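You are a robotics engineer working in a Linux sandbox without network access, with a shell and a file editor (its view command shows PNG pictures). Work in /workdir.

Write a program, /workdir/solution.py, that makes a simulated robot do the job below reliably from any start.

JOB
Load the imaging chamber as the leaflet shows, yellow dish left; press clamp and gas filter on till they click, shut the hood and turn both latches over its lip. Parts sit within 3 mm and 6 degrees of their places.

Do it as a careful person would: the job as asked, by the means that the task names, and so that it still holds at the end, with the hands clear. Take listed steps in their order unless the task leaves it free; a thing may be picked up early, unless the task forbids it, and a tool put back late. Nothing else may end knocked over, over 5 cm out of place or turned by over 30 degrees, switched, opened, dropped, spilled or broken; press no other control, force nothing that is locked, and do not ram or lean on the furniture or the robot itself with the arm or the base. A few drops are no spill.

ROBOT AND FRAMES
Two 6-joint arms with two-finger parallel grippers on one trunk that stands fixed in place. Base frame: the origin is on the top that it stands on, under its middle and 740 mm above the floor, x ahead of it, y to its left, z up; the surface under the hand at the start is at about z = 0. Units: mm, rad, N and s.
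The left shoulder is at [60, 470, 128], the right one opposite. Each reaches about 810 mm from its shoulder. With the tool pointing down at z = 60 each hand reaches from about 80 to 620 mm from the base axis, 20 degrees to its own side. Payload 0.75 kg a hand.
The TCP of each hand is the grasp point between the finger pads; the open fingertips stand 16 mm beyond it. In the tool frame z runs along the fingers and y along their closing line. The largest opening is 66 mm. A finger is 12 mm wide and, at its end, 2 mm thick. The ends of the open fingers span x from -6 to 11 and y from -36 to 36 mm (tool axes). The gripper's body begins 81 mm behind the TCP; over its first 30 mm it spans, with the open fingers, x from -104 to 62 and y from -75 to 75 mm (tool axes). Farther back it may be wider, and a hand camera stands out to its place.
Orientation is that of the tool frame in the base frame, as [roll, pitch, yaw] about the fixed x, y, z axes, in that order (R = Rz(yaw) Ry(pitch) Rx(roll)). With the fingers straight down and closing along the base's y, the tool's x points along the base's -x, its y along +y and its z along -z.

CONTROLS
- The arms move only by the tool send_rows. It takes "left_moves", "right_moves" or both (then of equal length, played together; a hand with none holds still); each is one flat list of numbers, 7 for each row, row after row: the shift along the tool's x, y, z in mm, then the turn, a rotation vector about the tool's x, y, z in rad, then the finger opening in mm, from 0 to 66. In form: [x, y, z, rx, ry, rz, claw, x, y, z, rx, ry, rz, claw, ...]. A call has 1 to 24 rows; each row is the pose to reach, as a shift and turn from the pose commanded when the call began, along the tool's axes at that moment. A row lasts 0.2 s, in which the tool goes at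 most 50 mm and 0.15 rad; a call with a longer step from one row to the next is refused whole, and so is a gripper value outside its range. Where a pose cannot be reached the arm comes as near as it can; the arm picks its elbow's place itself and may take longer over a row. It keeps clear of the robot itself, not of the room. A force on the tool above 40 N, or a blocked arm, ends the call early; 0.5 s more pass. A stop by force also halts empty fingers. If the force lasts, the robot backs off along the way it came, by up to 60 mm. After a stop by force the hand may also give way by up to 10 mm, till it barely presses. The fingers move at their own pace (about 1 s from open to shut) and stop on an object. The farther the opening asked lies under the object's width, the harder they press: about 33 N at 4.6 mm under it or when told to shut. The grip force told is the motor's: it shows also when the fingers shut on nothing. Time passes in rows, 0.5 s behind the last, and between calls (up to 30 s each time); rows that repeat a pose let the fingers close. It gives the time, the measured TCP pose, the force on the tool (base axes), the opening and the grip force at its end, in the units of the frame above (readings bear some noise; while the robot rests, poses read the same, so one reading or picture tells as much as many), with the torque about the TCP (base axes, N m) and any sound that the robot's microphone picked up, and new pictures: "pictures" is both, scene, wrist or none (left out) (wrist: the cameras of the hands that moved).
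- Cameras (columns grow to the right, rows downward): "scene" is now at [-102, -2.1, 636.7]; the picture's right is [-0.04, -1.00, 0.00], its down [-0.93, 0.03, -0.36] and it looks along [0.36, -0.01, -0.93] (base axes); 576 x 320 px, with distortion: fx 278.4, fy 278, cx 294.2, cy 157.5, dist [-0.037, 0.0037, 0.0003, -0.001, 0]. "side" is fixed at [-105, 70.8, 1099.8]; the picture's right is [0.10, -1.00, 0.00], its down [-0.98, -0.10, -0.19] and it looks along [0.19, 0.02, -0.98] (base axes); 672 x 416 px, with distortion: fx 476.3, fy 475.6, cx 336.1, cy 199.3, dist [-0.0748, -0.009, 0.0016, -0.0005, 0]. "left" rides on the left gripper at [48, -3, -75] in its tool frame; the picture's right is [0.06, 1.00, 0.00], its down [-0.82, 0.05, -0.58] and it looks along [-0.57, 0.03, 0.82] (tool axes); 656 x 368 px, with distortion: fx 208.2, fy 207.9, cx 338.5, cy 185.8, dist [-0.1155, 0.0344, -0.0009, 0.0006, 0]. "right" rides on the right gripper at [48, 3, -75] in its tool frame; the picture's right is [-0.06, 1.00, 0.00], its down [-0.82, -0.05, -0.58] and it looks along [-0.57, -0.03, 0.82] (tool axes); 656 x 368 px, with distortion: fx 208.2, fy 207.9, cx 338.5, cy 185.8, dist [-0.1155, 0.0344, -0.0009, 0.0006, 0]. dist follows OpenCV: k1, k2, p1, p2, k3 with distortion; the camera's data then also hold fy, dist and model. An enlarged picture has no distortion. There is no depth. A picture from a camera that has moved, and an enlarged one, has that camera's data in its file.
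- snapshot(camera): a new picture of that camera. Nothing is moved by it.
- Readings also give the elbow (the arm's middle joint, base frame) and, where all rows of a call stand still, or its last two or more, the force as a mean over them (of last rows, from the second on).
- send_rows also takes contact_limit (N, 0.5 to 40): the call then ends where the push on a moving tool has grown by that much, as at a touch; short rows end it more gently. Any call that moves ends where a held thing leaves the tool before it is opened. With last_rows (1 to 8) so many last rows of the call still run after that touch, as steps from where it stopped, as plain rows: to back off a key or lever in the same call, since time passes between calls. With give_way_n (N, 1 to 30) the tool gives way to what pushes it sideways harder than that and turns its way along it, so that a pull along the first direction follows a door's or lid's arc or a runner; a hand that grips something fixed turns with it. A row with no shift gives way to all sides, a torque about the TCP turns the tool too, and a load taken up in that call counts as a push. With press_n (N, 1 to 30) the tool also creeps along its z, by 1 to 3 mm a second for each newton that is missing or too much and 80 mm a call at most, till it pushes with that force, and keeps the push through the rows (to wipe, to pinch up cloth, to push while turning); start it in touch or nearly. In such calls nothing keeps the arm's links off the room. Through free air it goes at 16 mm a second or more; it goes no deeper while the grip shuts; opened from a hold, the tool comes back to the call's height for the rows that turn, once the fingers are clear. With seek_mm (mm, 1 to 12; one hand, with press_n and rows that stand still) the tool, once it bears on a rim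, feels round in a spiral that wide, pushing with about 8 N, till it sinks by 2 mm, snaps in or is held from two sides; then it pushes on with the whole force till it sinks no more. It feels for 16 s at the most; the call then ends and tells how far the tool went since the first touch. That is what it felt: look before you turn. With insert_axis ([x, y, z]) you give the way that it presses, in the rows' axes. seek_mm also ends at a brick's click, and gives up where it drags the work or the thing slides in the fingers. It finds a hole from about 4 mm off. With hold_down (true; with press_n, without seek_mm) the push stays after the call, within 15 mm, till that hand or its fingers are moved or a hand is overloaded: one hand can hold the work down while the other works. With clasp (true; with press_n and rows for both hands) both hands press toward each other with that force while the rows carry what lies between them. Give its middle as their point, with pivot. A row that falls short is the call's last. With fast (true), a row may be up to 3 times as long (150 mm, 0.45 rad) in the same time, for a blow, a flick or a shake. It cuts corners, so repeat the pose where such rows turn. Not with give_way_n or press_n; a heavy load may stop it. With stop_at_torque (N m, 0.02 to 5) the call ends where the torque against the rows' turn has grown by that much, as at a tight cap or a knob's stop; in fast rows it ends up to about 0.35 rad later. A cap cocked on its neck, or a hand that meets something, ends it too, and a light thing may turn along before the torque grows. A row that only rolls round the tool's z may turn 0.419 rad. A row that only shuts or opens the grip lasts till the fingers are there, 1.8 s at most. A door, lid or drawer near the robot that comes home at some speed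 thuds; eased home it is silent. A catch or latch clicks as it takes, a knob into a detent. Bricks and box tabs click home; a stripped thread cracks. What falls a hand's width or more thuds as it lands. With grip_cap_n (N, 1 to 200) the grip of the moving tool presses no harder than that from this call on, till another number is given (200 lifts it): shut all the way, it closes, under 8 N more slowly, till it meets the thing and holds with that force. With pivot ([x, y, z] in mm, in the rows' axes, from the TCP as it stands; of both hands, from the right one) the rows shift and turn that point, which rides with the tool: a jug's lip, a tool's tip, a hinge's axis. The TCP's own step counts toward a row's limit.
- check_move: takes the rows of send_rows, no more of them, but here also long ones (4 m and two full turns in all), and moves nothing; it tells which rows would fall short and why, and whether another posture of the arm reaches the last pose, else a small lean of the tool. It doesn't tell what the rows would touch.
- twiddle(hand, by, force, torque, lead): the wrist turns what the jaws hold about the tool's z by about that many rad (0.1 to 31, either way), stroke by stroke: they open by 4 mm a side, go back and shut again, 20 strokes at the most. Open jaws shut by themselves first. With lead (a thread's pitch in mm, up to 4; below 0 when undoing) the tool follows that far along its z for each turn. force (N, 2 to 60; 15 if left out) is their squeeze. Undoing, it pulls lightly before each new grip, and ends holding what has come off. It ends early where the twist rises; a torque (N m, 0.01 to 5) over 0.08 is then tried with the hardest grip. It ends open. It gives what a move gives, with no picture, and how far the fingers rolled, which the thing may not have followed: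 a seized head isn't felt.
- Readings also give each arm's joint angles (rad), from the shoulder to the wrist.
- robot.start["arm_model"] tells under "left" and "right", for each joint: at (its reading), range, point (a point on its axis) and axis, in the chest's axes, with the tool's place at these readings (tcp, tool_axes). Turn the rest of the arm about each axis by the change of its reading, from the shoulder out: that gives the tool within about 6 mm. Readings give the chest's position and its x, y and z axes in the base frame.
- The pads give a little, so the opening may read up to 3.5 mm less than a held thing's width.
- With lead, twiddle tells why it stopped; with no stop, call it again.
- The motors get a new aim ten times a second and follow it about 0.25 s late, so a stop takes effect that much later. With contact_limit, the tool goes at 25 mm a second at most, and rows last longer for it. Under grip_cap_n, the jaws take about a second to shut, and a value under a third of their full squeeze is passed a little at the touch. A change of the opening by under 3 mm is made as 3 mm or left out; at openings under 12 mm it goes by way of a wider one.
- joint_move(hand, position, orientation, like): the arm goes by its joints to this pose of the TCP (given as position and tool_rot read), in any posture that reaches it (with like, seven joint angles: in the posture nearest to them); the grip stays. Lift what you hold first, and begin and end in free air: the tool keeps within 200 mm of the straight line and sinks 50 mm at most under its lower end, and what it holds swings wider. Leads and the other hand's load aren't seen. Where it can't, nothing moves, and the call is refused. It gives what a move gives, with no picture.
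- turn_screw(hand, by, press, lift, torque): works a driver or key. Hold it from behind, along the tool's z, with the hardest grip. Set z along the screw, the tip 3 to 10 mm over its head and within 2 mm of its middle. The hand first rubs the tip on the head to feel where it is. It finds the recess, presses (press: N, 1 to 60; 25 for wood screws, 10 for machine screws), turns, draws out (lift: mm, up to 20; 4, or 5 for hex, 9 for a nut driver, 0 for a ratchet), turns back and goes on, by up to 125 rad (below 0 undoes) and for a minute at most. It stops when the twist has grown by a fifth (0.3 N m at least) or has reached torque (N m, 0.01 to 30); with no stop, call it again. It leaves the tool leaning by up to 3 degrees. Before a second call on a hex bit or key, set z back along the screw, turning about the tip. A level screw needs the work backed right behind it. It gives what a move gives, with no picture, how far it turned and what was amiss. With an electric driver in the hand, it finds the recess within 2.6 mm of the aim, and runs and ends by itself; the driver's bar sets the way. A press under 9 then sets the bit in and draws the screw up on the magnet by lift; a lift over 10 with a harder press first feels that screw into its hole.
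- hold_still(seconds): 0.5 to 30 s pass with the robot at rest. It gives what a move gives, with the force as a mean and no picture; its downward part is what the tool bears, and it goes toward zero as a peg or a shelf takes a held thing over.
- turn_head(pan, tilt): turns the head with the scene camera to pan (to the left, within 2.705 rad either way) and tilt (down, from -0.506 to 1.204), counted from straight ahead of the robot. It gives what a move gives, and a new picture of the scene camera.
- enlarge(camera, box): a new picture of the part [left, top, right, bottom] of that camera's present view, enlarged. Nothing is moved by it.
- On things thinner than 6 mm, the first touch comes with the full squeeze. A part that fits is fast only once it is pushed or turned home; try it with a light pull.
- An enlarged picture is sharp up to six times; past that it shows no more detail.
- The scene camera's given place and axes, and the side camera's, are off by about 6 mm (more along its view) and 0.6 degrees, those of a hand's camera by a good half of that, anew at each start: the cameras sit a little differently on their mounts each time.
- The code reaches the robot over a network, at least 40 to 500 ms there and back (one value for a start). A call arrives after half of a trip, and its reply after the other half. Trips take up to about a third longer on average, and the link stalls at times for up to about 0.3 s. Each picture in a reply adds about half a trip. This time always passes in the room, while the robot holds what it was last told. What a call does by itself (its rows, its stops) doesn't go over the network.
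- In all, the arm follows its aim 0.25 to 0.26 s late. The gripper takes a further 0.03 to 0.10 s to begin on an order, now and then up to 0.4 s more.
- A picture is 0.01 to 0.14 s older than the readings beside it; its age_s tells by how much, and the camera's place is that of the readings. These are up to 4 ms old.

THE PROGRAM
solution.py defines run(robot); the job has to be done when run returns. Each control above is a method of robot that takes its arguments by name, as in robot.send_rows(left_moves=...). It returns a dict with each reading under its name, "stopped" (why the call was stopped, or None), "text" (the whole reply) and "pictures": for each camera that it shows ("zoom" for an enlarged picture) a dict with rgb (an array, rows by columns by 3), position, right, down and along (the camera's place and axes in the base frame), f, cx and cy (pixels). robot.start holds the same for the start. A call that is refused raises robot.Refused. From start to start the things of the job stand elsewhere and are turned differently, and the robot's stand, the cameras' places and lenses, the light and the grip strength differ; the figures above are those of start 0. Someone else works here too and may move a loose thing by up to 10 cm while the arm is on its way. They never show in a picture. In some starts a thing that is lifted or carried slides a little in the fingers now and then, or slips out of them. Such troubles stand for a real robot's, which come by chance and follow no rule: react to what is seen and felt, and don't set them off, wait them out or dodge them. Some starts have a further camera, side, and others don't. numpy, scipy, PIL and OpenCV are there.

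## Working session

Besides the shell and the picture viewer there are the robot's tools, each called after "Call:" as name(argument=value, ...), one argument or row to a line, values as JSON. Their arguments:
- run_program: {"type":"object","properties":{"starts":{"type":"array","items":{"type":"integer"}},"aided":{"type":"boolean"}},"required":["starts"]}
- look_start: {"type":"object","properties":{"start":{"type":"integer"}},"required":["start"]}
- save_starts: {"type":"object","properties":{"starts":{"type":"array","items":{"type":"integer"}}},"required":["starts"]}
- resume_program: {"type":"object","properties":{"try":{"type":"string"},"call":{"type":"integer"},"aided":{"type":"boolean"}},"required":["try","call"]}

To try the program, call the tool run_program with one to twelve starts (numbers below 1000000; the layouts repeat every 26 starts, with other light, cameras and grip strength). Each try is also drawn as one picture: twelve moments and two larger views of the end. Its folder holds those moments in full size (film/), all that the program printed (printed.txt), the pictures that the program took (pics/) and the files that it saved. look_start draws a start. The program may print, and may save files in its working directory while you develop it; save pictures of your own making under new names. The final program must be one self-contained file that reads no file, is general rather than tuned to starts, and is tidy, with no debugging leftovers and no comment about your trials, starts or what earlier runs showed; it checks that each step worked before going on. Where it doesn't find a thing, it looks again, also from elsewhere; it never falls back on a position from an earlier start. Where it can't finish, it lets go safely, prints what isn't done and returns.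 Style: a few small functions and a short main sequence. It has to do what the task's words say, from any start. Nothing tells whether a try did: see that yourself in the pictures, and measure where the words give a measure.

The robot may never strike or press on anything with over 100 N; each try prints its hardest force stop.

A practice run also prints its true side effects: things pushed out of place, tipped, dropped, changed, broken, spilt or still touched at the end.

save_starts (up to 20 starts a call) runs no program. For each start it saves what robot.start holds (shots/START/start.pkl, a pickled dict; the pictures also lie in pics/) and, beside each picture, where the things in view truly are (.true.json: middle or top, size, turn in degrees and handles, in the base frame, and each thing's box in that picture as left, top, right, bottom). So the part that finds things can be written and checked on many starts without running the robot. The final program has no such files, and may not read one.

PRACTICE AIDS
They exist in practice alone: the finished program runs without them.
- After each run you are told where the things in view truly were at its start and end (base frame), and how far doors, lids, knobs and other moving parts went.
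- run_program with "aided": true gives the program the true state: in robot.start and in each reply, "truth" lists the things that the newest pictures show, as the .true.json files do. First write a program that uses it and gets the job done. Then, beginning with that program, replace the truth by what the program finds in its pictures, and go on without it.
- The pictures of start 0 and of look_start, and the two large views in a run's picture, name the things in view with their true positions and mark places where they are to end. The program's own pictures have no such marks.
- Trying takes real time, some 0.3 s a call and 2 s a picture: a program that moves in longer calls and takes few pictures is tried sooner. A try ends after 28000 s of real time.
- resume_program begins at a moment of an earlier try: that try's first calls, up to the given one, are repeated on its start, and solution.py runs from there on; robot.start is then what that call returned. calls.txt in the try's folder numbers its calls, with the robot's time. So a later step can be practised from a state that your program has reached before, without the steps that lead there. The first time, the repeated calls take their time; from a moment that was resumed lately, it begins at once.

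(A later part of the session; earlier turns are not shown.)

Call:
run_program(
  starts=[0,3],
  aided=true,
)

```text
start 0: the program ran to its end; ended at 109 s after 84 calls; force stops 0; side effects: none; picture: runs/010_start0/film.png
truly, at the start (base frame, mm): wick trough middle [270.0, 264.0, 10.0], turned -84.0 degrees; dish carrier middle [160.0, 316.0, 17.0], turned -97.0 degrees; imaging dish middle [65.0, -191.0, 7.0], turned -87.0 degrees; dish cover middle [148.0, -149.0, 5.0], turned -57.0 degrees; imaging dish middle [51.0, -98.0, 7.0], turned -87.0 degrees; dish cover middle [208.0, -230.0, 5.0], turned -61.0 degrees; dish clamp middle [10.0, 288.0, 8.0], turned -57.0 degrees; gas filter middle [260.0, -126.0, 24.0], turned -76.0 degrees; chamber hood middle [266.0, 70.0, 85.0], turned to 105.0 degrees (shut 0.0, open 105.0); leaflet middle [423.0, 340.0, 133.0], turned -88.0 degrees; filter peg middle [260.0, -126.0, 7.0], turned -76.0 degrees; right hood latch middle [87.0, 14.0, 38.0], turned to 0.0 degrees (shut 90.0, open 0.0); left hood latch middle [87.0, 126.0, 38.0], turned to 0.0 degrees (shut 90.0, open 0.0)
truly, at the end (base frame, mm): wick trough middle [270.0, 264.0, 10.0], turned -84.0 degrees; dish carrier middle [160.0, 316.0, 17.0], turned -97.0 degrees; imaging dish middle [65.0, -191.0, 7.0], turned -87.0 degrees; dish cover middle [148.0, -149.0, 5.0], turned -57.0 degrees; imaging dish middle [51.0, -98.0, 7.0], turned -87.0 degrees; dish cover middle [208.0, -230.0, 5.0], turned -61.0 degrees; dish clamp middle [10.0, 288.0, 8.0], turned -57.0 degrees; gas filter middle [260.0, -126.0, 24.0], turned -76.0 degrees; right hood latch middle [87.0, 14.0, 38.0], turned to 0.0 degrees (shut 90.0, open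 0.0); left hood latch middle [87.0, 126.0, 38.0], turned to 0.0 degrees (shut 90.0, open 0.0); chamber hood middle [266.0, 70.0, 85.0], turned to 105.0 degrees (shut 0.0, open 105.0); filter peg middle [260.0, -126.0, 7.0], turned -76.0 degrees; leaflet middle [423.0, 340.0, 133.0], turned -88.0 degrees
truly, parts that move: chamber hood turns from 0 (shut) to 105 (open) degrees: 105 at the start, 105 to 105 on the way, 105 at the end; right hood latch turns from 90 (shut) to 0 (open) degrees: 0 at the start, 0 to 0 on the way, 0 at the end; left hood latch turns from 90 (shut) to 0 (open) degrees: 0 at the start, 0 to 0 on the way, 0 at the end
0 0 [ 1.1 -2.9  1.2] [ -2.1 -10.9   1.3] 46.2
0 1 [ 1.  -2.7  1.3] [-2.4 -8.8  0.1] 47.2
0 2 [ 0.9 -2.5  1.3] [ -1.9 -10.4  -0.1] 48.2
0 3 [ 1.4 -2.4  1.3] [ -2.6 -11.4  -0.8] 49.1
0 4 [ 2.3 -2.3  1.4] [ -2.3 -10.3  -0.2] 50.1
0 5 [ 3.5 -2.1  1.8] [ -3.3 -11.    0.1] 51.0
0 6 [ 5.3 -2.2  2.1] [-3.  -9.8  0.1] 52.0
0 5 [ 5.8 -2.2  2.1] [-2.5 -6.8  0. ] 53.0
0 4 [ 5.8 -2.1  2.1] [-1.  -4.4  0.9] 53.9
0 3 [ 5.  -1.9  2.1] [-0.5 -4.3  1. ] 54.8
0 2 [ 4.8 -1.9  2. ] [-0.1 -3.5  1.5] 55.8
0 1 [ 3.2 -1.5  2. ] [-0.3 -2.9  1.6] 56.7
0 0 [ 1.7 -1.3  2.1] [0.2 1.8 2.8] 57.7
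0 -1 [ 0.4 -0.9  2. ] [1.4 2.8 2.3] 58.7
0 -2 [ 0.  -0.9  1.9] [1.2 1.5 2.1] 59.7
0 -3 [-1.6 -0.7  1.6] [1.  1.5 1.6] 60.6
0 -2 [-1.6 -0.7  1.5] [0.3 0.5 2.7] 61.6
0 -1 [-1.6 -0.5  1.5] [0.4 6.4 2. ] 62.6
0 0 [-0.5 -0.8  1.4] [0.4 1.9 0.7] 63.5
1 0 [-0.5 -0.9  1.4] [-0.6  1.2  0.4] 64.6
1 1 [-0.4 -1.   1.3] [-1.  -2.4  0.7] 65.6
1 2 [-0.4 -1.   1.3] [-1.3 -7.9 -0.2] 66.5
1 3 [-0.3 -0.5  2.3] [ -3.  -13.3  -1.8] 67.5
1 4 [0.  0.7 1.5] [ -2.2 -12.3  -1.3] 68.5
1 5 [0.  1.5 2.1] [ -3.3 -12.8  -2.2] 69.5
1 6 [0.4 3.  1.2] [ -2.5 -12.9  -1.1] 70.4
1 5 [0.4 3.2 1.3] [-0.6 -6.8 -0.1] 71.4
1 4 [0.4 3.2 1.3] [-0.3 -0.9  1.2] 72.3
1 3 [0.5 3.1 1.2] [1.2 5.7 1.6] 73.3
1 2 [0.2 1.9 0.1] [2.6 8.6 1.4] 74.3
1 1 [ 0.   0.5 -2. ] [ 1.5 10.9  0.8] 75.3
1 0 [ 0.   0.2 -2.2] [1.9 9.9 0.5] 76.3
1 -1 [-0.4 -1.4 -4.4] [ 1.9 12.5 -1.2] 77.3
1 -2 [-0.4 -2.2 -5.2] [ 2.  13.8 -0.5] 78.2
1 -3 [-0.4 -2.9 -6.2] [ 2.4 14.8 -1.4] 79.2
1 -2 [-0.4 -3.  -6.1] [ 1.4  6.8 -1.8] 80.2
1 -1 [-0.3 -3.  -5.9] [ 1.4 -0.4 -4.3] 81.2
1 0 [ 0.  -2.5 -5.4] [-1.5 -5.1 -4.8] 82.2
2 0 [ 0.1 -2.3 -5. ] [-0.8 -5.6 -5. ] 83.2
2 1 [-0.4 -2.5 -4.6] [-0.2 -3.2 -5.2] 84.2
2 2 [-0.5 -2.9 -4.4] [-0.2 -2.8 -4.9] 85.2
2 3 [-0.3 -3.5 -4.5] [-0.2 -0.5 -6.2] 86.1
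2 4 [-0.3 -3.2 -3.5] [-0.7 -2.2 -6.2] 87.1
2 5 [-0.2 -3.1 -3.1] [-1.5 -0.7 -6.2] 88.0
2 6 [-0.4 -3.3 -2.7] [-0.3  1.9 -6.2] 89.0
2 5 [-0.3 -3.1 -2.3] [ 1.2  4.9 -4.4] 90.0
2 4 [-0.4 -3.2 -2.1] [ 0.2  5.3 -3.1] 90.9
2 3 [-0.3 -3.  -1.9] [ 0.8  5.4 -1.3] 91.8
2 2 [-0.1 -2.1 -1.5] [ 1.9  8.1 -0.4] 92.9
2 1 [ 0.  -1.7 -1.4] [-0.1  6.  -0.5] 93.8
2 0 [ 0.2 -1.3 -1.4] [1.5 5.6 0.1] 94.7
2 -1 [ 0.3 -1.  -1.3] [0.  2.3 0.7] 95.7
2 -2 [ 0.3 -0.3 -1.1] [1.6 7.2 1.8] 96.7
2 -3 [ 0.4 -0.1 -1.2] [-0.5  2.7  2.3] 97.6
2 -2 [ 0.4 -0.2 -1.3] [1.4 7.4 1.2] 98.6
2 -1 [ 0.4 -0.3 -1.3] [0.8 5.  1.1] 99.6
2 0 [ 0.4 -0.4 -1.4] [ 0.7  5.2 -1.2] 100.5
[ 0.3 -0.7 -1.4]
[ 0.3 -1.  -1.5]
[ 0.3 -1.1 -1.4]

start 3: the program ran to its end; ended at 113 s after 84 calls; force stops 0; side effects: none; picture: runs/010_start3/film.png
truly, at the start (base frame, mm): wick trough middle [265.0, 300.0, 10.0], turned -97.0 degrees; dish carrier middle [182.0, 221.0, 17.0], turned -89.0 degrees; imaging dish middle [36.0, -205.0, 7.0], turned -103.0 degrees; dish cover middle [188.0, -158.0, 5.0], turned -61.0 degrees; imaging dish middle [144.0, -238.0, 7.0], turned -88.0 degrees; dish cover middle [241.0, -289.0, 5.0], turned -81.0 degrees; dish clamp middle [15.0, 191.0, 8.0], turned -75.0 degrees; gas filter middle [341.0, -243.0, 24.0], turned -113.0 degrees; chamber hood middle [316.0, 20.0, 85.0], turned to 105.0 degrees (shut 0.0, open 105.0); right hood latch middle [137.0, -36.0, 38.0], turned to 0.0 degrees (shut 90.0, open 0.0); leaflet middle [455.0, 329.0, 133.0], turned -98.0 degrees; left hood latch middle [137.0, 76.0, 38.0], turned to 0.0 degrees (shut 90.0, open 0.0); filter peg middle [341.0, -243.0, 7.0], turned -113.0 degrees
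truly, at the end (base frame, mm): wick trough middle [265.0, 300.0, 10.0], turned -97.0 degrees; dish carrier middle [182.0, 221.0, 17.0], turned -89.0 degrees; imaging dish middle [36.0, -205.0, 7.0], turned -103.0 degrees; dish cover middle [188.0, -158.0, 5.0], turned -61.0 degrees; imaging dish middle [144.0, -238.0, 7.0], turned -88.0 degrees; dish cover middle [241.0, -289.0, 5.0], turned -81.0 degrees; dish clamp middle [15.0, 191.0, 8.0], turned -75.0 degrees; gas filter middle [341.0, -243.0, 24.0], turned -113.0 degrees; right hood latch middle [137.0, -36.0, 38.0], turned to 0.0 degrees (shut 90.0, open 0.0); left hood latch middle [137.0, 76.0, 38.0], turned to 0.0 degrees (shut 90.0, open 0.0); chamber hood middle [316.0, 20.0, 85.0], turned to 105.0 degrees (shut 0.0, open 105.0); filter peg middle [341.0, -243.0, 7.0], turned -113.0 degrees; leaflet middle [455.0, 329.0, 133.0], turned -98.0 degrees
truly, parts that move: chamber hood turns from 0 (shut) to 105 (open) degrees: 105 at the start, 105 to 105 on the way, 105 at the end; right hood latch turns from 90 (shut) to 0 (open) degrees: 0 at the start, 0 to 0 on the way, 0 at the end; left hood latch turns from 90 (shut) to 0 (open) degrees: 0 at the start, 0 to 0 on the way, 0 at the end
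0 0 [-1.1 -4.4  1.4] [-3.2 -8.6  1.2] 46.6
0 1 [-1.  -4.1  1.4] [-3.3 -8.8 -0.3] 47.7
0 2 [ 1.  -3.5  1. ] [ -3.8 -10.6  -0.3] 48.6
0 3 [ 1.8 -2.7  1.7] [ -3.7 -10.2   0.2] 49.6
0 4 [ 3.  -1.6  1.3] [ -4.6 -10.7   0. ] 50.8
0 5 [ 4.1 -1.2  1.9] [ -4.4 -10.6  -0.8] 51.8
0 6 [ 4.6 -0.9  2.4] [ -4.7 -10.1  -0.8] 52.8
0 5 [ 5.4 -1.   2.5] [-1.8 -2.   1. ] 53.9
0 4 [ 5.5 -0.9  2.4] [0.7 1.1 3.3] 54.8
0 3 [ 5.4 -1.   2.3] [ 0.6 -0.6  0.8] 55.8
0 2 [ 3.2 -0.3  2.1] [ 0.8 -0.6  1.8] 56.9
0 1 [ 3.2 -0.3  2. ] [ 0.  -0.2  1.7] 57.9
0 0 [ 2.3 -0.1  2.1] [2.  3.9 3.4] 58.9
0 -1 [ 1.4 -0.8  0.6] [3.5 4.9 2.8] 60.0
0 -2 [ 0.5 -0.2  0.8] [2.1 2.9 2. ] 61.0
0 -3 [-1.  -1.  -0.2] [2.8 6.5 1.5] 62.0
0 -2 [-1.1 -1.1 -0.3] [1.  3.2 0.3] 63.1
0 -1 [-1.1 -1.1 -0.3] [ 0.   1.1 -0.9] 64.1
0 0 [-1.  -1.1 -0.3] [-1.2 -1.  -0.9] 65.1
1 0 [-1.  -1.1 -0.3] [-0.9 -0.7 -1.3] 66.2
1 1 [-0.9 -1.  -0.2] [-2.2 -5.2 -1.3] 67.3
1 2 [-0.7 -0.5  0.3] [-3.9 -9.1 -0.5] 68.3
1 3 [-0.2  0.1  0.8] [-3.9 -9.9  0.2] 69.3
1 4 [0.3 2.1 1.3] [ -3.7 -10.5  -1.2] 70.4
1 5 [0.9 3.9 1.3] [ -2.5 -11.6  -0.8] 71.4
1 6 [1.  4.1 1.3] [-3.4 -9.7 -0.5] 72.4
1 5 [1.  4.1 1.4] [-1.6 -4.7 -1.1] 73.5
1 4 [1.  4.1 1.4] [-1.1 -4.7 -1.7] 74.4
1 3 [1.  4.1 1.3] [-0.2  0.7  0.2] 75.4
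1 2 [0.9 4.  1.3] [0.2 0.4 0.2] 76.5
1 1 [0.7 3.2 0.5] [ 2.2  6.7 -1.2] 77.5
1 0 [-0.1  1.4 -1.5] [2.6 9.8 0.2] 78.5
1 -1 [-0.5  0.1 -2.4] [ 3.2 10.5 -0.8] 79.6
1 -2 [-0.8 -1.5 -4.6] [ 4.5 12.5 -1.3] 80.6
1 -3 [-1.5 -3.4 -6.5] [ 4.7 14.2 -1.5] 81.6
1 -2 [-1.3 -3.5 -6.3] [ 3.6 11.4 -2.2] 82.7
1 -1 [-1.2 -3.5 -6.2] [ 1.1  1.9 -4.4] 83.7
1 0 [-1.  -3.4 -6. ] [-0.1  0.8 -4.3] 84.6
2 0 [-0.9 -3.3 -5.7] [-0.6  0.8 -4.2] 85.8
2 1 [-0.7 -2.4 -4.5] [-1.  -4.1 -4.5] 86.8
2 2 [-0.7 -2.5 -4.3] [ 0.3  2.2 -4.8] 88.0
2 3 [-0.9 -2.8 -4.3] [-0.3 -1.9 -6.3] 89.0
2 4 [-0.7 -2.  -2.5] [-0.2 -1.4 -5.2] 90.0
2 5 [-0.8 -2.  -1.8] [-0.7 -1.4 -6.3] 91.0
2 6 [-0.9 -2.1 -1.5] [ 0.1  1.3 -6.2] 92.0
2 5 [-0.6 -2.  -1.2] [ 0.9  3.1 -3.4] 93.1
2 4 [-0.6 -1.9 -1. ] [ 1.   3.  -2.4] 94.1
2 3 [-0.4 -1.5 -0.8] [ 1.5  2.8 -1.5] 95.1
2 2 [-0.3 -0.9 -0.7] [ 2.4  5.7 -0.1] 96.2
2 1 [-0.1 -0.2 -0.6] [2.6 8.7 1. ] 97.2
2 0 [ 0.1 -0.8 -1.6] [2.6 8.1 0.2] 98.2
2 -1 [ 0.2 -0.5 -1.7] [1.5 4.7 1.6] 99.3
2 -2 [ 0.2 -0.6 -1.8] [2.6 3.4 1.6] 100.2
2 -3 [ 0.1 -0.1 -1.7] [1.1 2.9 1.8] 101.2
2 -2 [ 0.1 -0.2 -1.8] [-0.8 -1.  -0.7] 102.3
2 -1 [ 0.2 -0.2 -1.8] [-0.7 -1.1 -0.7] 103.3
2 0 [ 0.  -0.6 -1.8] [-1.3 -0.7 -2.8] 104.3
[ 0.1 -0.5 -1.5]
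[ 0.2 -0.4 -1.3]
[ 0.2 -0.6 -1.1]
```

```bash
cd /workdir; ls; ls dev runs shots; cat dev/build.sh; cat dev/base.py; cat dev/p1_geom.py; cat dev/p2_vision.py
```

```text
dev
lay.py
pics
runs
shots
solution.py
start0
dev:
a1.pkl
a1.py
a2.py
ba.py
ba2.py
base.py
build.sh
c1.py
c2.pkl
c2.py
c3.py
e1.py
f1.py
m1.py
mont.py
p1_geom.py
p2_vision.py
tools.py
vt.py

runs:
002_start0
003_start0
004_start0
005_start0
006_start0
007_start0
008_start0
009_start0
009_start1
009_start3
010_start0
010_start3

shots:
0
1
10
11
12
2
3
4
5
6
7
8
9
#!/bin/bash
cd /workdir/dev; cat "$@" > ../solution.py
import numpy as np, pickle, cv2
from scipy.spatial.transform import Rotation as Ro
np.set_printoptions(precision=2, suppress=True, linewidth=200)
DOWN=np.array([[-1.,0,0],[0,1,0],[0,0,-1]])
def Rz(a): return Ro.from_euler('z',a).as_matrix()
def Ry(a): return Ro.from_euler('y',a).as_matrix()
def Rx(a): return Ro.from_euler('x',a).as_matrix()
def rpy(v): return Ro.from_euler('xyz',v).as_matrix()
class Arm:
    def __init__(s,robot,side):
        s.robot=robot; s.side=side; s.r=robot.start
        s.p=np.array(s.r[side+'_position'],float); s.R=rpy(s.r[side+'_tool_rot']); s.claw=s.r[side+'_opening']
    @property
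    def pos(s): return np.array(s.r[s.side+'_position'],float)
    @property
    def rot(s): return rpy(s.r[s.side+'_tool_rot'])
    @property
    def force(s): return np.array(s.r[s.side+'_wrist_force'],float)
    def go(s,p=None,R=None,claw=None,step=30,rstep=0.12,hold=0,**kw):
        p=s.p if p is None else np.array(p,float); R=s.R if R is None else R
        claw=s.claw if claw is None else claw
        n=max(1,int(np.ceil(max(np.linalg.norm(p-s.p)/step, Ro.from_matrix(s.R.T@R).magnitude()/rstep))))
        p0,R0=s.p.copy(),s.R.copy(); rv=Ro.from_matrix(R0.T@R).as_rotvec()
        way=[(p0+(p-p0)*i/n, R0@Ro.from_rotvec(rv*i/n).as_matrix()) for i in range(1,n+1)]
        way+=[way[-1]]*hold
        while way:
            part,way=way[:24],way[24:]
            rows=[]
            for q,Q in part:
                rows+=list(s.R.T@(q-s.p))+list(Ro.from_matrix(s.R.T@Q).as_rotvec())+[claw]
            k=dict(kw)
            if way: k.pop('pictures',None)
            s.r=s.robot.send_rows(**{s.side+'_moves':[float(v) for v in rows]},**k)
            s.p,s.R=part[-1]; s.claw=claw
            if s.r['stopped']:
                print('stopped',s.r['stopped']); break
        return s.r
def project(c,P):
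    P=np.atleast_2d(P)-c['position']
    x=P@c['right']/(P@c['along']); y=P@c['down']/(P@c['along'])
    if 'dist' in c:
        k1,k2,p1,p2,k3=c['dist']; r2=x*x+y*y; g=1+k1*r2+k2*r2**2+k3*r2**3
        x,y=x*g+2*p1*x*y+p2*(r2+2*x*x), y*g+p1*(r2+2*y*y)+2*p2*x*y
    return np.stack([c['cx']+c['f']*x, c['cy']+c.get('fy',c['f'])*y],-1)
def zoom_at(robot,name,c,P,times):
    u,v=project(c,P)[0]; h,w=c['rgb'].shape[:2]
    a,b=w/times/2,h/times/2
    u=np.clip(u,a,w-a); v=np.clip(v,b,h-b)
    return robot.enlarge(camera=name,box=[float(u-a),float(v-b),float(u+a),float(v+b)])['pictures']['zoom']
LOG=[]
def slim(r):
    return {k:v for k,v in r.items() if k!='text'}
def dump(name='log.pkl'):
    pickle.dump(LOG,open(name,'wb'))
import cv2
import numpy as np
from scipy.spatial import ConvexHull
from scipy.spatial.transform import Rotation

# ---------------------------------------------------------------- poses (4 x 4, mm and rad)


def frame(at=(0, 0, 0), turn=(0, 0, 0)):
    """The pose with this place and this rotation vector."""
    pose = np.eye(4)
    pose[:3, :3] = Rotation.from_rotvec(turn).as_matrix()
    pose[:3, 3] = at
    return pose


def shift(x=0.0, y=0.0, z=0.0):
    return frame((x, y, z))


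def spin(x=0.0, y=0.0, z=0.0):
    return frame(turn=(x, y, z))


def inv(pose):
    return np.linalg.inv(pose)


def apply(pose, points):
    return np.asarray(points, float) @ pose[:3, :3].T + pose[:3, 3]


def nudge(pose, twist):
    """The pose shifted by twist[:3] and turned about its own origin by twist[3:], in outer axes."""
    moved = frame(turn=twist[3:]) @ pose
    moved[:3, 3] = pose[:3, 3] + twist[:3]
    return moved


def twist_to(pose, goal):
    """The twist that nudges pose to goal."""
    turn = Rotation.from_matrix(goal[:3, :3] @ pose[:3, :3].T).as_rotvec()
    return np.r_[goal[:3, 3] - pose[:3, 3], turn]


def yaw_of(pose):
    return np.arctan2(pose[1, 0], pose[0, 0])


def wrap(angle, period=2 * np.pi):
    return (angle + period / 2) % period - period / 2


# ---------------------------------------------------------------- fitting outlines to pictures

DARK, BRIGHT, ANY = (-.33, -.33, -.33), (.33, .33, .33), (0, 0, 0)
BLUE, RED, GREEN = (-.7, 0, .7), (.7, -.7, 0), (-.7, .7, 0)
YELLOW, ORANGE = (.2, .5, -.7), (.7, 0, -.7)


class Solid:
    """A convex body. tone: RGB weights that are higher on it than beside it (None: not fitted)."""

    def __init__(self, corners, tone=None, hides=True, hole=False, spacing=3.0):
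        self.corners, self.tone, self.hides, self.hole = np.array(corners, float), tone, hides, hole
        hull = ConvexHull(self.corners)
        self.faces = np.unique(hull.equations.round(6), axis=0)
        rows = []
        for i, neighbours in enumerate(hull.neighbors):
            for k, j in enumerate(neighbours):
                one, other = hull.equations[i, :3], hull.equations[j, :3]
                a, b = self.corners[np.delete(hull.simplices[i], k)]
                length = np.linalg.norm(b - a)
                if i < j and one @ other < 0.9999 and length > 0.5:
                    count = max(1, round(length / spacing))
                    rows += [(a + (b - a) * (n + .5) / count, (b - a) / length, one, other) for n in range(count)]
        self.edges = np.array(rows)

    def outline(self, eye):
        """Points on the outline as seen from eye, the edge's way there, and the way outward."""
        point, along, one, other = self.edges.transpose(1, 0, 2)
        rim = (((eye - point) * one).sum(1) > 0) != (((eye - point) * other).sum(1) > 0)
        if self.hole:
            rim = ~rim & (np.abs(along[:, 2]) < .5)
            return point[rim], along[rim], (one + other)[rim] * (1, 1, 0)
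        return point[rim], along[rim], (one + other)[rim]

    def covers(self, eye, points, margin=0.0):
        """Which of the points lie behind this body."""
        height = self.faces[:, :3] @ eye + self.faces[:, 3] - margin
        rate = (points - eye) @ self.faces[:, :3].T
        cross = -height / np.where(np.abs(rate) < 1e-9, 1e-9, rate)
        enter = np.where(rate < 0, cross, 0).max(1)
        leave = np.where(rate >= 0, cross, 1).min(1).clip(max=1)
        return (leave - enter) * np.linalg.norm(points - eye, axis=1) > 0.3


def box(x, y, z, tone=None, **kind):
    return Solid([(a, b, c) for a in x for b in y for c in z], tone, **kind)


def disc(radius, z, tone=None, at=(0, 0), **kind):
    angles = np.linspace(0, 2 * np.pi, 32, endpoint=False)
    radius = radius * 1.003
    return Solid([(at[0] + radius * np.cos(a), at[1] + radius * np.sin(a), c) for a in angles for c in z], tone, **kind)


class View:
    """A picture with its camera. blockers: (solids, pose) pairs that may stand in the way."""

    def __init__(self, picture, pose=None, blockers=()):
        self.rgb = np.asarray(picture["rgb"], np.float32)
        self.focal = np.array([picture["f"], picture.get("fy", picture["f"])])
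        self.centre = np.array([picture["cx"], picture["cy"]]) + CENTRE_SHIFT
        self.dist = np.array(picture.get("dist", np.zeros(5)), float)
        self.pose, self.blockers = camera_pose(picture) if pose is None else pose, list(blockers)

    def project(self, points):
        """Pixels of the points; far outside for those behind the camera or off its field."""
        local = apply(inv(self.pose), np.atleast_2d(points))
        x, y = (local[:, :2] / local[:, 2:].clip(min=1e-3)).T
        k1, k2, p1, p2, k3 = self.dist
        r2 = (x * x + y * y).clip(max=9)
        gain = 1 + r2 * (k1 + r2 * (k2 + r2 * k3)) if self.focal[0] < 210 else 1 + r2.clip(max=2.5) * (k1 + r2.clip(max=2.5) * k2)
        bent = np.c_[x * gain + 2 * p1 * x * y + p2 * (r2 + 2 * x * x), y * gain + p1 * (r2 + 2 * y * y) + 2 * p2 * x * y]
        return (bent * self.focal + self.centre).clip(-1e4, 1e4)

    def inside(self, pixels, border=3):
        return ((pixels > border) & (pixels < np.array(self.rgb.shape[1::-1]) - 1 - border)).all(-1)

    def colours(self, pixels):
        pixels = np.float32(pixels)
        return cv2.remap(self.rgb, pixels[..., 0], pixels[..., 1], cv2.INTER_LINEAR, borderMode=cv2.BORDER_REPLICATE)

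    def hidden(self, points):
        hidden = np.zeros(len(points), bool)
        for solids, pose in self.blockers:
            local, eye = apply(inv(pose), points), apply(inv(pose), self.pose[:3, 3])
            for solid in solids:
                if solid.hides:
                    hidden |= solid.covers(eye, local, 1.0)
        return hidden


CENTRE_SHIFT = 0.0


def camera_pose(picture):
    pose = np.eye(4)
    pose[:3, :3] = Rotation.from_matrix(np.c_[picture["right"], picture["down"], picture["along"]]).as_matrix()
    pose[:3, 3] = picture["position"]
    return pose


def outline(view, solids, pose):
    """The visible outline: pixels, their outward normals, their motion per twist, and their tones."""
    eye, rows = apply(inv(pose), view.pose[:3, 3]), []
    for solid in solids:
        if solid.tone is not None:
            point, along, out = solid.outline(eye)
            free = np.ones(len(point), bool)
            for other in solids:
                if other is not solid and other.hides and len(point):
                    free &= ~other.covers(eye, point)
            rows.append(np.c_[point, along, out, np.tile(solid.tone, (len(point), 1))][free])
    rows = np.vstack(rows)
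    points = apply(pose, rows[:, :3])
    seen = view.inside(view.project(points)) & ~view.hidden(points)
    rows, points = rows[seen], points[seen]
    pixels = view.project(points)
    slope = np.stack([view.project(points + 0.01 * axis) - pixels for axis in np.eye(3)], -1) * 100
    tangent = np.einsum("nij,nj->ni", slope, rows[:, 3:6] @ pose[:3, :3].T)
    normal = tangent[:, ::-1] * (1, -1) / np.linalg.norm(tangent, axis=1, keepdims=True).clip(min=1e-9)
    pull = np.einsum("ni,nij->nj", normal, slope)
    side = np.sign((pull * (rows[:, 6:9] @ pose[:3, :3].T)).sum(1, keepdims=True))
    return pixels, normal * side, np.c_[pull, np.cross(points - pose[:3, 3], pull)] * side, rows[:, 9:]


def contrast(view, pixels, normal, tone, step, reach):
    """The drop in tone across the outline, at -reach..reach steps along each normal."""
    if not len(pixels):
        return np.zeros((0, 2 * reach + 1))
    across = (np.arange(-reach - 1, reach + 2)[None] * step[:, None])[..., None] * normal[:, None]
    aside = (normal[:, ::-1] * (1, -1))[:, None]
    strip = sum(view.colours(pixels[:, None] + across + k * aside) for k in (-1, 0, 1)) / 3
    drop = strip[:, :-2] - strip[:, 2:]
    return np.where(tone.any(1, keepdims=True), np.einsum("nkc,nc->nk", drop, tone), np.abs(drop).mean(-1))


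def fit(views, solids, guess, spread, rng=np.random.default_rng(0)):
    """The pose near guess at which the solids match the views, the share of their outline that
    was found there, and the pose's information matrix. spread: the guess's doubt, as a twist."""
    prior, pose, width = np.diag(1 / np.square(spread)), guess, None
    for _ in range(12):                                    # search, on ever finer scales
        lines = [outline(view, solids, pose) for view in views]
        motion = np.vstack([line[2] for line in lines])
        if len(motion) < 8:
            return guess, 0.0, prior * 0
        gram = motion.T @ motion / len(motion)
        width = np.sqrt(np.trace(gram @ inv(prior))) if width is None else width * 0.6
        if width < 0.8:
            break
        doubt = inv(prior + gram / width ** 2) * 1.5
        drops, cells = [], []
        trials = np.vstack([np.zeros(6), rng.multivariate_normal(np.zeros(6), doubt, 1500)])
        for view, (pixels, normal, move, tone) in zip(views, lines):
            step = (np.sqrt(((move @ doubt) * move).sum(1)) / 4).clip(min=0.7)
            drops.append(np.tanh(contrast(view, pixels, normal, tone, step, 14).clip(min=0) / 25))
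            cells.append(np.rint(move @ trials.T / step[:, None]).clip(-14, 14).astype(int) + 14)
        away = trials + twist_to(guess, pose)
        score = np.take_along_axis(np.vstack(drops), np.vstack(cells), 1).mean(0)
        score -= 0.004 * ((away @ prior) * away).sum(1)
        pose = nudge(pose, trials[np.argsort(-score)[:4]].mean(0))
    for slack in (2.0, 1.4, 1.0, 0.8, 0.8):                # polish on the nearest edges
        gaps, weights, moves = [], [], []
        for view in views:
            pixels, normal, move, tone = outline(view, solids, pose)
            drop = contrast(view, pixels, normal, tone, np.full(len(pixels), 0.75), 7)
            peak = (drop[:, 1:-1] >= drop[:, :-2]) & (drop[:, 1:-1] > drop[:, 2:])
            best = 1 + (drop[:, 1:-1].clip(min=0) ** .5 * peak * np.exp(-(np.arange(-6, 7) * .75 / slack) ** 2 / 6)).argmax(1)
            before, at, after = (np.take_along_axis(drop, best[:, None] + k, 1)[:, 0] for k in (-1, 0, 1))
            gap = 0.75 * (best - 7 + (0.5 * (after - before) / (2 * at - before - after).clip(min=1e-3)).clip(-1, 1))
            gaps.append(gap)
            weights.append(np.tanh(((at - 3).clip(min=0) / 8)) / (1 + (gap / slack) ** 2) ** 2)
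            moves.append(move)
        gap, weight, move = np.concatenate(gaps), np.concatenate(weights), np.vstack(moves)
        information = move.T @ (move * weight[:, None])
        pose = nudge(pose, np.linalg.solve(prior + information, move.T @ (weight * gap) - prior @ twist_to(guess, pose)))
    return pose, np.sum((weight > 0.15)) / max(len(weight), 8), information
```

```bash
cd /workdir/dev; cat vt.py; cat ba2.py; cat c1.py; cat a2.py; cat e1.py; cat mont.py
```

```text
import json,pickle,glob,sys,time
for _f in ('p1_geom.py','p2_vision.py'): exec(open('/workdir/dev/'+_f).read())
np.set_printoptions(precision=2, suppress=True, linewidth=200)
def load(path):
    path=path.replace('.png','').replace('.json','')
    c=json.load(open(path+'.json'))
    for k in ('position','right','down','along','dist'):
        if k in c: c[k]=np.array(c[k],float)
    c['rgb']=cv2.imread(path+'.png')[:,:,::-1].copy()
    return c
def tool_of(r,side):
    T=np.eye(4); T[:3,:3]=Rotation.from_euler('xyz',r[side+'_tool_rot']).as_matrix(); T[:3,3]=r[side+'_position']; return T
def show(view,items,sc=1.5,text='',gamma=0.7,size=None):
    im=(255*(view.rgb/255)**gamma).astype(np.uint8)
    im=cv2.resize(im,None,fx=sc,fy=sc,interpolation=cv2.INTER_CUBIC)[:,:,::-1].copy()
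    cols=[(0,255,0),(255,0,255),(0,200,255),(255,255,0)]
    for n,(solids,pose) in enumerate(items):
        px,nr,_,_=outline(view,solids,pose)
        for u in px: cv2.circle(im,tuple(np.round(((u+0.5)*sc-0.5)*16).astype(int).tolist()),14,cols[n%4],-1,cv2.LINE_AA,4)
    cv2.putText(im,text,(3,14),0,0.5,(0,255,255),1)
    if size: im=cv2.resize(im,size,interpolation=cv2.INTER_AREA)
    return im
def sheet(ims,cols,out='/workdir/pics/m.png'):
    h,w=ims[0].shape[:2]; ims=[i if i.shape[:2]==(h,w) else cv2.resize(i,(w,h)) for i in ims]
    while len(ims)%cols: ims.append(np.zeros_like(ims[0]))
    cv2.imwrite(out,np.vstack([np.hstack(ims[i:i+cols]) for i in range(0,len(ims),cols)]))
from vt import *
import vt
def out_dev(view,solids,pose):
    """outline with 3-D points and solid index"""
    eye=apply(inv(pose),view.pose[:3,3]); rows=[]
    for n,solid in enumerate(solids):
        if solid.tone is not None:
            point,along,out=solid.outline(eye); free=np.ones(len(point),bool)
            for other in solids:
                if other is not solid and other.hides and len(point): free&=~other.covers(eye,point)
            rows.append(np.c_[point,np.full(len(point),n)][free])
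    rows=np.vstack(rows); pts=apply(pose,rows[:,:3])
    seen=view.inside(view.project(pts))&~view.hidden(pts)
    return outline(view,solids,pose)+(rows[seen,:3],rows[seen,3].astype(int))
def gaps(view,px,nr,tone,slack,step=0.75):
    drop=contrast(view,px,nr,tone,np.full(len(px),step),12)
    peak=(drop[:,1:-1]>=drop[:,:-2])&(drop[:,1:-1]>drop[:,2:])
    best=1+(drop[:,1:-1].clip(min=0)**.5*peak*np.exp(-(np.arange(-11,12)*step/slack)**2/6)).argmax(1)
    b,a,c=(np.take_along_axis(drop,best[:,None]+k,1)[:,0] for k in(-1,0,1))
    gap=step*(best-12+(0.5*(c-b)/(2*a-b-c).clip(min=1e-3)).clip(-1,1))
    return gap,np.tanh((a-3).clip(min=0)/8)/(1+(gap/slack)**2)**2
def adjust(make,D,free,groups,slacks,sig=3.0,verbose=True,D0=None):
    """groups: dict(views,pose,guess,spread)"""
    D=dict(D); D0=dict(D0 or D); nd=len(free)
    for slack in slacks:
        S=make(D); A=[]
        for k in free:
            d=dict(D); d[k]+=0.05; S2=make(d)
            A.append([np.linalg.lstsq(np.c_[a.corners,np.ones(len(a.corners))],(b.corners-a.corners)/0.05,rcond=None)[0] for a,b in zip(S,S2)])
        A=np.array(A).reshape(nd,len(S),4,3)
        sg=np.array([sig.get(k,3.) if isinstance(sig,dict) else sig for k in free])
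        H=np.diag(1/sg**2); g=-H@np.array([D[k]-D0[k] for k in free]); keep=[]; tot=[]
        for G in groups:
            Jp,Jd,r,w=[],[],[],[]
            for v in G['views']:
                px,nr,mv,tone,P,idx=out_dev(v,S,G['pose'])
                if not len(px): continue
                sc=max(1,np.median(np.linalg.norm(mv[:,:3],axis=1))/2.5)
                gap,wt=gaps(v,px,nr,tone,slack*sc,max(.75,slack*sc/4))
                dP=np.einsum('nk,dnkj->ndj',np.c_[P,np.ones(len(P))],A[:,idx])
                Jd.append(np.einsum('ndj,nj->nd',dP,mv[:,:3]@G['pose'][:3,:3])); Jp.append(mv); r.append(gap); w.append(wt)
            if not Jp: keep.append(None); continue
            Jp,Jd,r,w=np.vstack(Jp),np.vstack(Jd),np.concatenate(r),np.concatenate(w)
            pr=np.diag(1/np.square(G['spread']))
            Hp=Jp.T@(Jp*w[:,None])+pr; B=Jp.T@(Jd*w[:,None]); gp=Jp.T@(w*r)-pr@twist_to(G['guess'],G['pose'])
            H+=Jd.T@(Jd*w[:,None])-B.T@np.linalg.solve(Hp,B); g+=Jd.T@(w*r)-B.T@np.linalg.solve(Hp,gp)
            keep.append((Hp,B,gp)); G['q']=np.mean(w>.15); tot.append(G['q'])
        dd=np.linalg.solve(H,g)
        for k,x in zip(free,dd): D[k]+=x
        for G,K in zip(groups,keep):
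            if K: G['pose']=nudge(G['pose'],np.linalg.solve(K[0],K[2]-K[1]@dd))
    if verbose: print('q %.3f'%np.mean(tot),' '.join('%s=%.2f(%.2f)'%(k,D[k],s) for k,s in zip(free,np.sqrt(np.diag(inv(H))))))
    return D
def refit(G,S,centre=None):
    """global fit about a pivot"""
    piv=shift(*(G['pivot'] if centre is None else centre)); rel=inv(piv)@G['guess']
    S2=[Solid(apply(rel,s.corners),s.tone,s.hides,s.hole,spacing=4) for s in S]
    pose,q,_=fit(G['views'],S2,piv,G.get('pspread',G['spread']))
    G['pose']=pose@rel; G['q']=q
from vt import *
D0=dict(px0=-96.9,px1=74.8,py0=-127.2,py1=98.9,pz=6,bx=59.85,by=84.8,bz=21.8,sx=-76,sy=34,ss=6.9,gx=0,gy=-110,gr=8.8,gz=23.7,
        lx=-78,ly=55,lw=3.1,l0=-13.3,l1=13.3,lz0=31.3,lz1=45.7,hx=63,hz=24,hl=124,hd=33,hy=85)
def chamber(d):
    S=[box((d['px0'],d['px1']),(d['py0'],d['py1']),(d['pz']-.1,d['pz']),ANY,hides=False,spacing=6),
       box((-d['bx'],d['bx']),(-d['by'],d['by']),(d['pz'],d['bz']),DARK),
       box((d['sx']-d['ss'],d['sx']+d['ss']),(d['sy']-d['ss'],d['sy']+d['ss']),(d['pz'],d['pz']+.1),YELLOW,hides=False),
       box((d['sx']-d['ss'],d['sx']+d['ss']),(-d['sy']-d['ss'],-d['sy']+d['ss']),(d['pz'],d['pz']+.1),RED,hides=False),
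       disc(d['gr'],(d['pz'],d['gz']),GREEN,(d['gx'],d['gy'])),
       box((d['lx']-d['lw'],d['lx']+d['lw']),(d['ly']+d['l0'],d['ly']+d['l1']),(d['lz0'],d['lz1']),ORANGE),
       box((d['lx']-d['lw'],d['lx']+d['lw']),(-d['ly']-d['l1'],-d['ly']-d['l0']),(d['lz0'],d['lz1']),ORANGE),
       disc(8,(6.5,31),None,(d['lx'],d['ly'])),disc(8,(6.5,31),None,(d['lx'],-d['ly'])),
       box((57,78),(-80,80),(5,26))]
    H=shift(d['hx'],0,d['hz'])@spin(y=np.radians(105))
    S.append(Solid(apply(H,[(a,b,c) for a in(-d['hl'],-4) for b in(-d['hy'],d['hy']) for c in(-1,d['hd'])])))
    return S
def fingers(w):
    S=[]
    for s in(-1,1):
        S.append(Solid([(x,s*(w/2+t),z) for x,z,T in[(-8,19,3),(10,19,3),(-20,-45,24),(26,-42,24)] for t in(-3,T)]))
        S.append(Solid([(x,s*(w/2+t),z) for x,z,T in[(-20,-45,24),(26,-42,24),(32,-53,24),(22,-62,24),(20,-80,24),(-20,-80,24)] for t in(-3,T)]))
    return S
from vt import *
from scipy.optimize import least_squares
out=pickle.load(open('a1.pkl','rb'))
def chain(model,q,chest):
    T=shift(*chest); ax=[];pts=[]
    for a,p,d in zip(model['axis'],model['point'],np.array(q)-model['at']):
        a=np.array(a); ax.append(T[:3,:3]@a); pts.append(apply(T,p))
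        T=T@shift(*p)@frame(turn=a*d)@shift(*-np.array(p))
    E=np.eye(4); E[:3,:3]=Rotation.from_matrix(np.array(model['tool_axes']).T).as_matrix(); E[:3,3]=model['tcp']
    return T@E,np.array(ax),np.array(pts)
if __name__=='__main__':
  for name in sorted({o['name'] for o in out}):
    st=pickle.load(open('../shots/%s/start.pkl'%name[9],'rb')); side=name[10:]
    rows=[o for o in out if o['name']==name]
    A=[];b=[];W=[];extra=[]
    for o in rows:
        T=tool_of(o['r'],side); F,ax,pts=chain(st['arm_model'][side],o['r'][side+'_joint angles'],st['chest position'])
        Ttrue=o['cam']@inv(o['read'])@T
        e=twist_to(T,Ttrue); p=T[:3,3]
        J=np.array([np.r_[np.cross(a,p-c),a] for a,c in zip(ax,pts)]).T[:,[0,1,3,4,5,6]]
        Rm=T[:3,:3]; M=np.block([[Rm,np.zeros((3,3))],[np.zeros((3,3)),Rm]])
        print(name,p,e[:3],np.degrees(e[3:]),'| dq',np.degrees(np.linalg.solve(J,e)),'q %.2f'%o['q'],'fk',np.round(np.abs(twist_to(F,T)[:3]).max(),1),np.array(o['r'][side+'_wrist_force']))
        A.append(np.c_[J,M]); b.append(e)
    w=np.array([1,1,1,150,150,150.]); A=np.array(A); b=np.array(b)
    pr=np.r_[[1/.03]*6,[1/3]*3,[1/.007]*3]*.5
    x=np.linalg.lstsq(np.vstack([(A*w[:,None]).reshape(-1,12),np.diag(pr)]),np.r_[(b*w).ravel(),np.zeros(12)],rcond=None)[0]
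    print('offsets',np.degrees(x[:6]),'mount',x[6:9],np.degrees(x[9:]))
    res=b-A@x
    for r in res: print('     res',r[:3],np.degrees(r[3:]))
def run(robot):
    L=Arm(robot,'left'); R=Arm(robot,'right')
    T={t['name']:t for t in robot.start['truth']}
    pv=T['chamber hood']['pivot']; O=np.array([pv[0]-83,pv[1],0.])
    LOG.append(slim(robot.start))
    h=np.pi/2
    R.go([200,-260,200]); L.go([200,300,260])
    R.go([100,-280,130],Rz(2.2)@Ry(0.3)@DOWN)
    L.go([100,280,150],Rz(-2.2)@Ry(0.3)@DOWN)
    for A in (L,R):
        for w in (66,45,25,12):
            r=A.go(claw=w,hold=6,pictures='wrist')
            d=slim(r); d['side']=A.side; d['kind']='finger'
            d['zooms']=[robot.enlarge(camera=A.side,box=[220,100,460,235])['pictures']['zoom']]
            LOG.append(d)
        A.go(claw=66,hold=3)
    R.go([150,-150,150],Rz(h)@DOWN)
    p=O+[0,-60,70]
    R.go(p,Rz(h)@Ry(-.2)@DOWN,hold=3)
    for ax in range(3):
        for k in [0,1,2,3,4,5,6,5,4,3,2,1,0,-1,-2,-3,-2,-1,0]:
            q=p.copy(); q[ax]+=k
            r=R.go(q,pictures='wrist' if k%3==0 else 'none') if k%3==0 else R.go(q)
            d=slim(r); d['side']='right'; d['kind']='step'; d['cmd']=q; d['zooms']=[]; LOG.append(d)
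            print(ax,k,R.pos-p,R.force,r['t'])
    for i in range(3):
        r=robot.hold_still(seconds=2); print(np.array(r['right_position'])-p)
    dump()
import sys,cv2,numpy as np,glob
# usage: mont.py out cols scale rot files...
out,cols,sc,rot=sys.argv[1],int(sys.argv[2]),float(sys.argv[3]),int(sys.argv[4])
fs=sys.argv[5:]
ims=[]
for f in fs:
    im=cv2.imread(f)
    if rot and 'scene' not in f and 'side' not in f: im=im[::-1,::-1].copy()
    im=cv2.resize(im,(int(656*sc),int(368*sc)),interpolation=cv2.INTER_AREA if sc<1 else cv2.INTER_CUBIC)
    cv2.putText(im,f.split('/')[-1][:-4],(3,14),cv2.FONT_HERSHEY_SIMPLEX,0.45,(0,255,255),1)
    ims.append(im)
while len(ims)%cols: ims.append(np.zeros_like(ims[0]))
cv2.imwrite(out,np.vstack([np.hstack(ims[i:i+cols]) for i in range(0,len(ims),cols)]))
```

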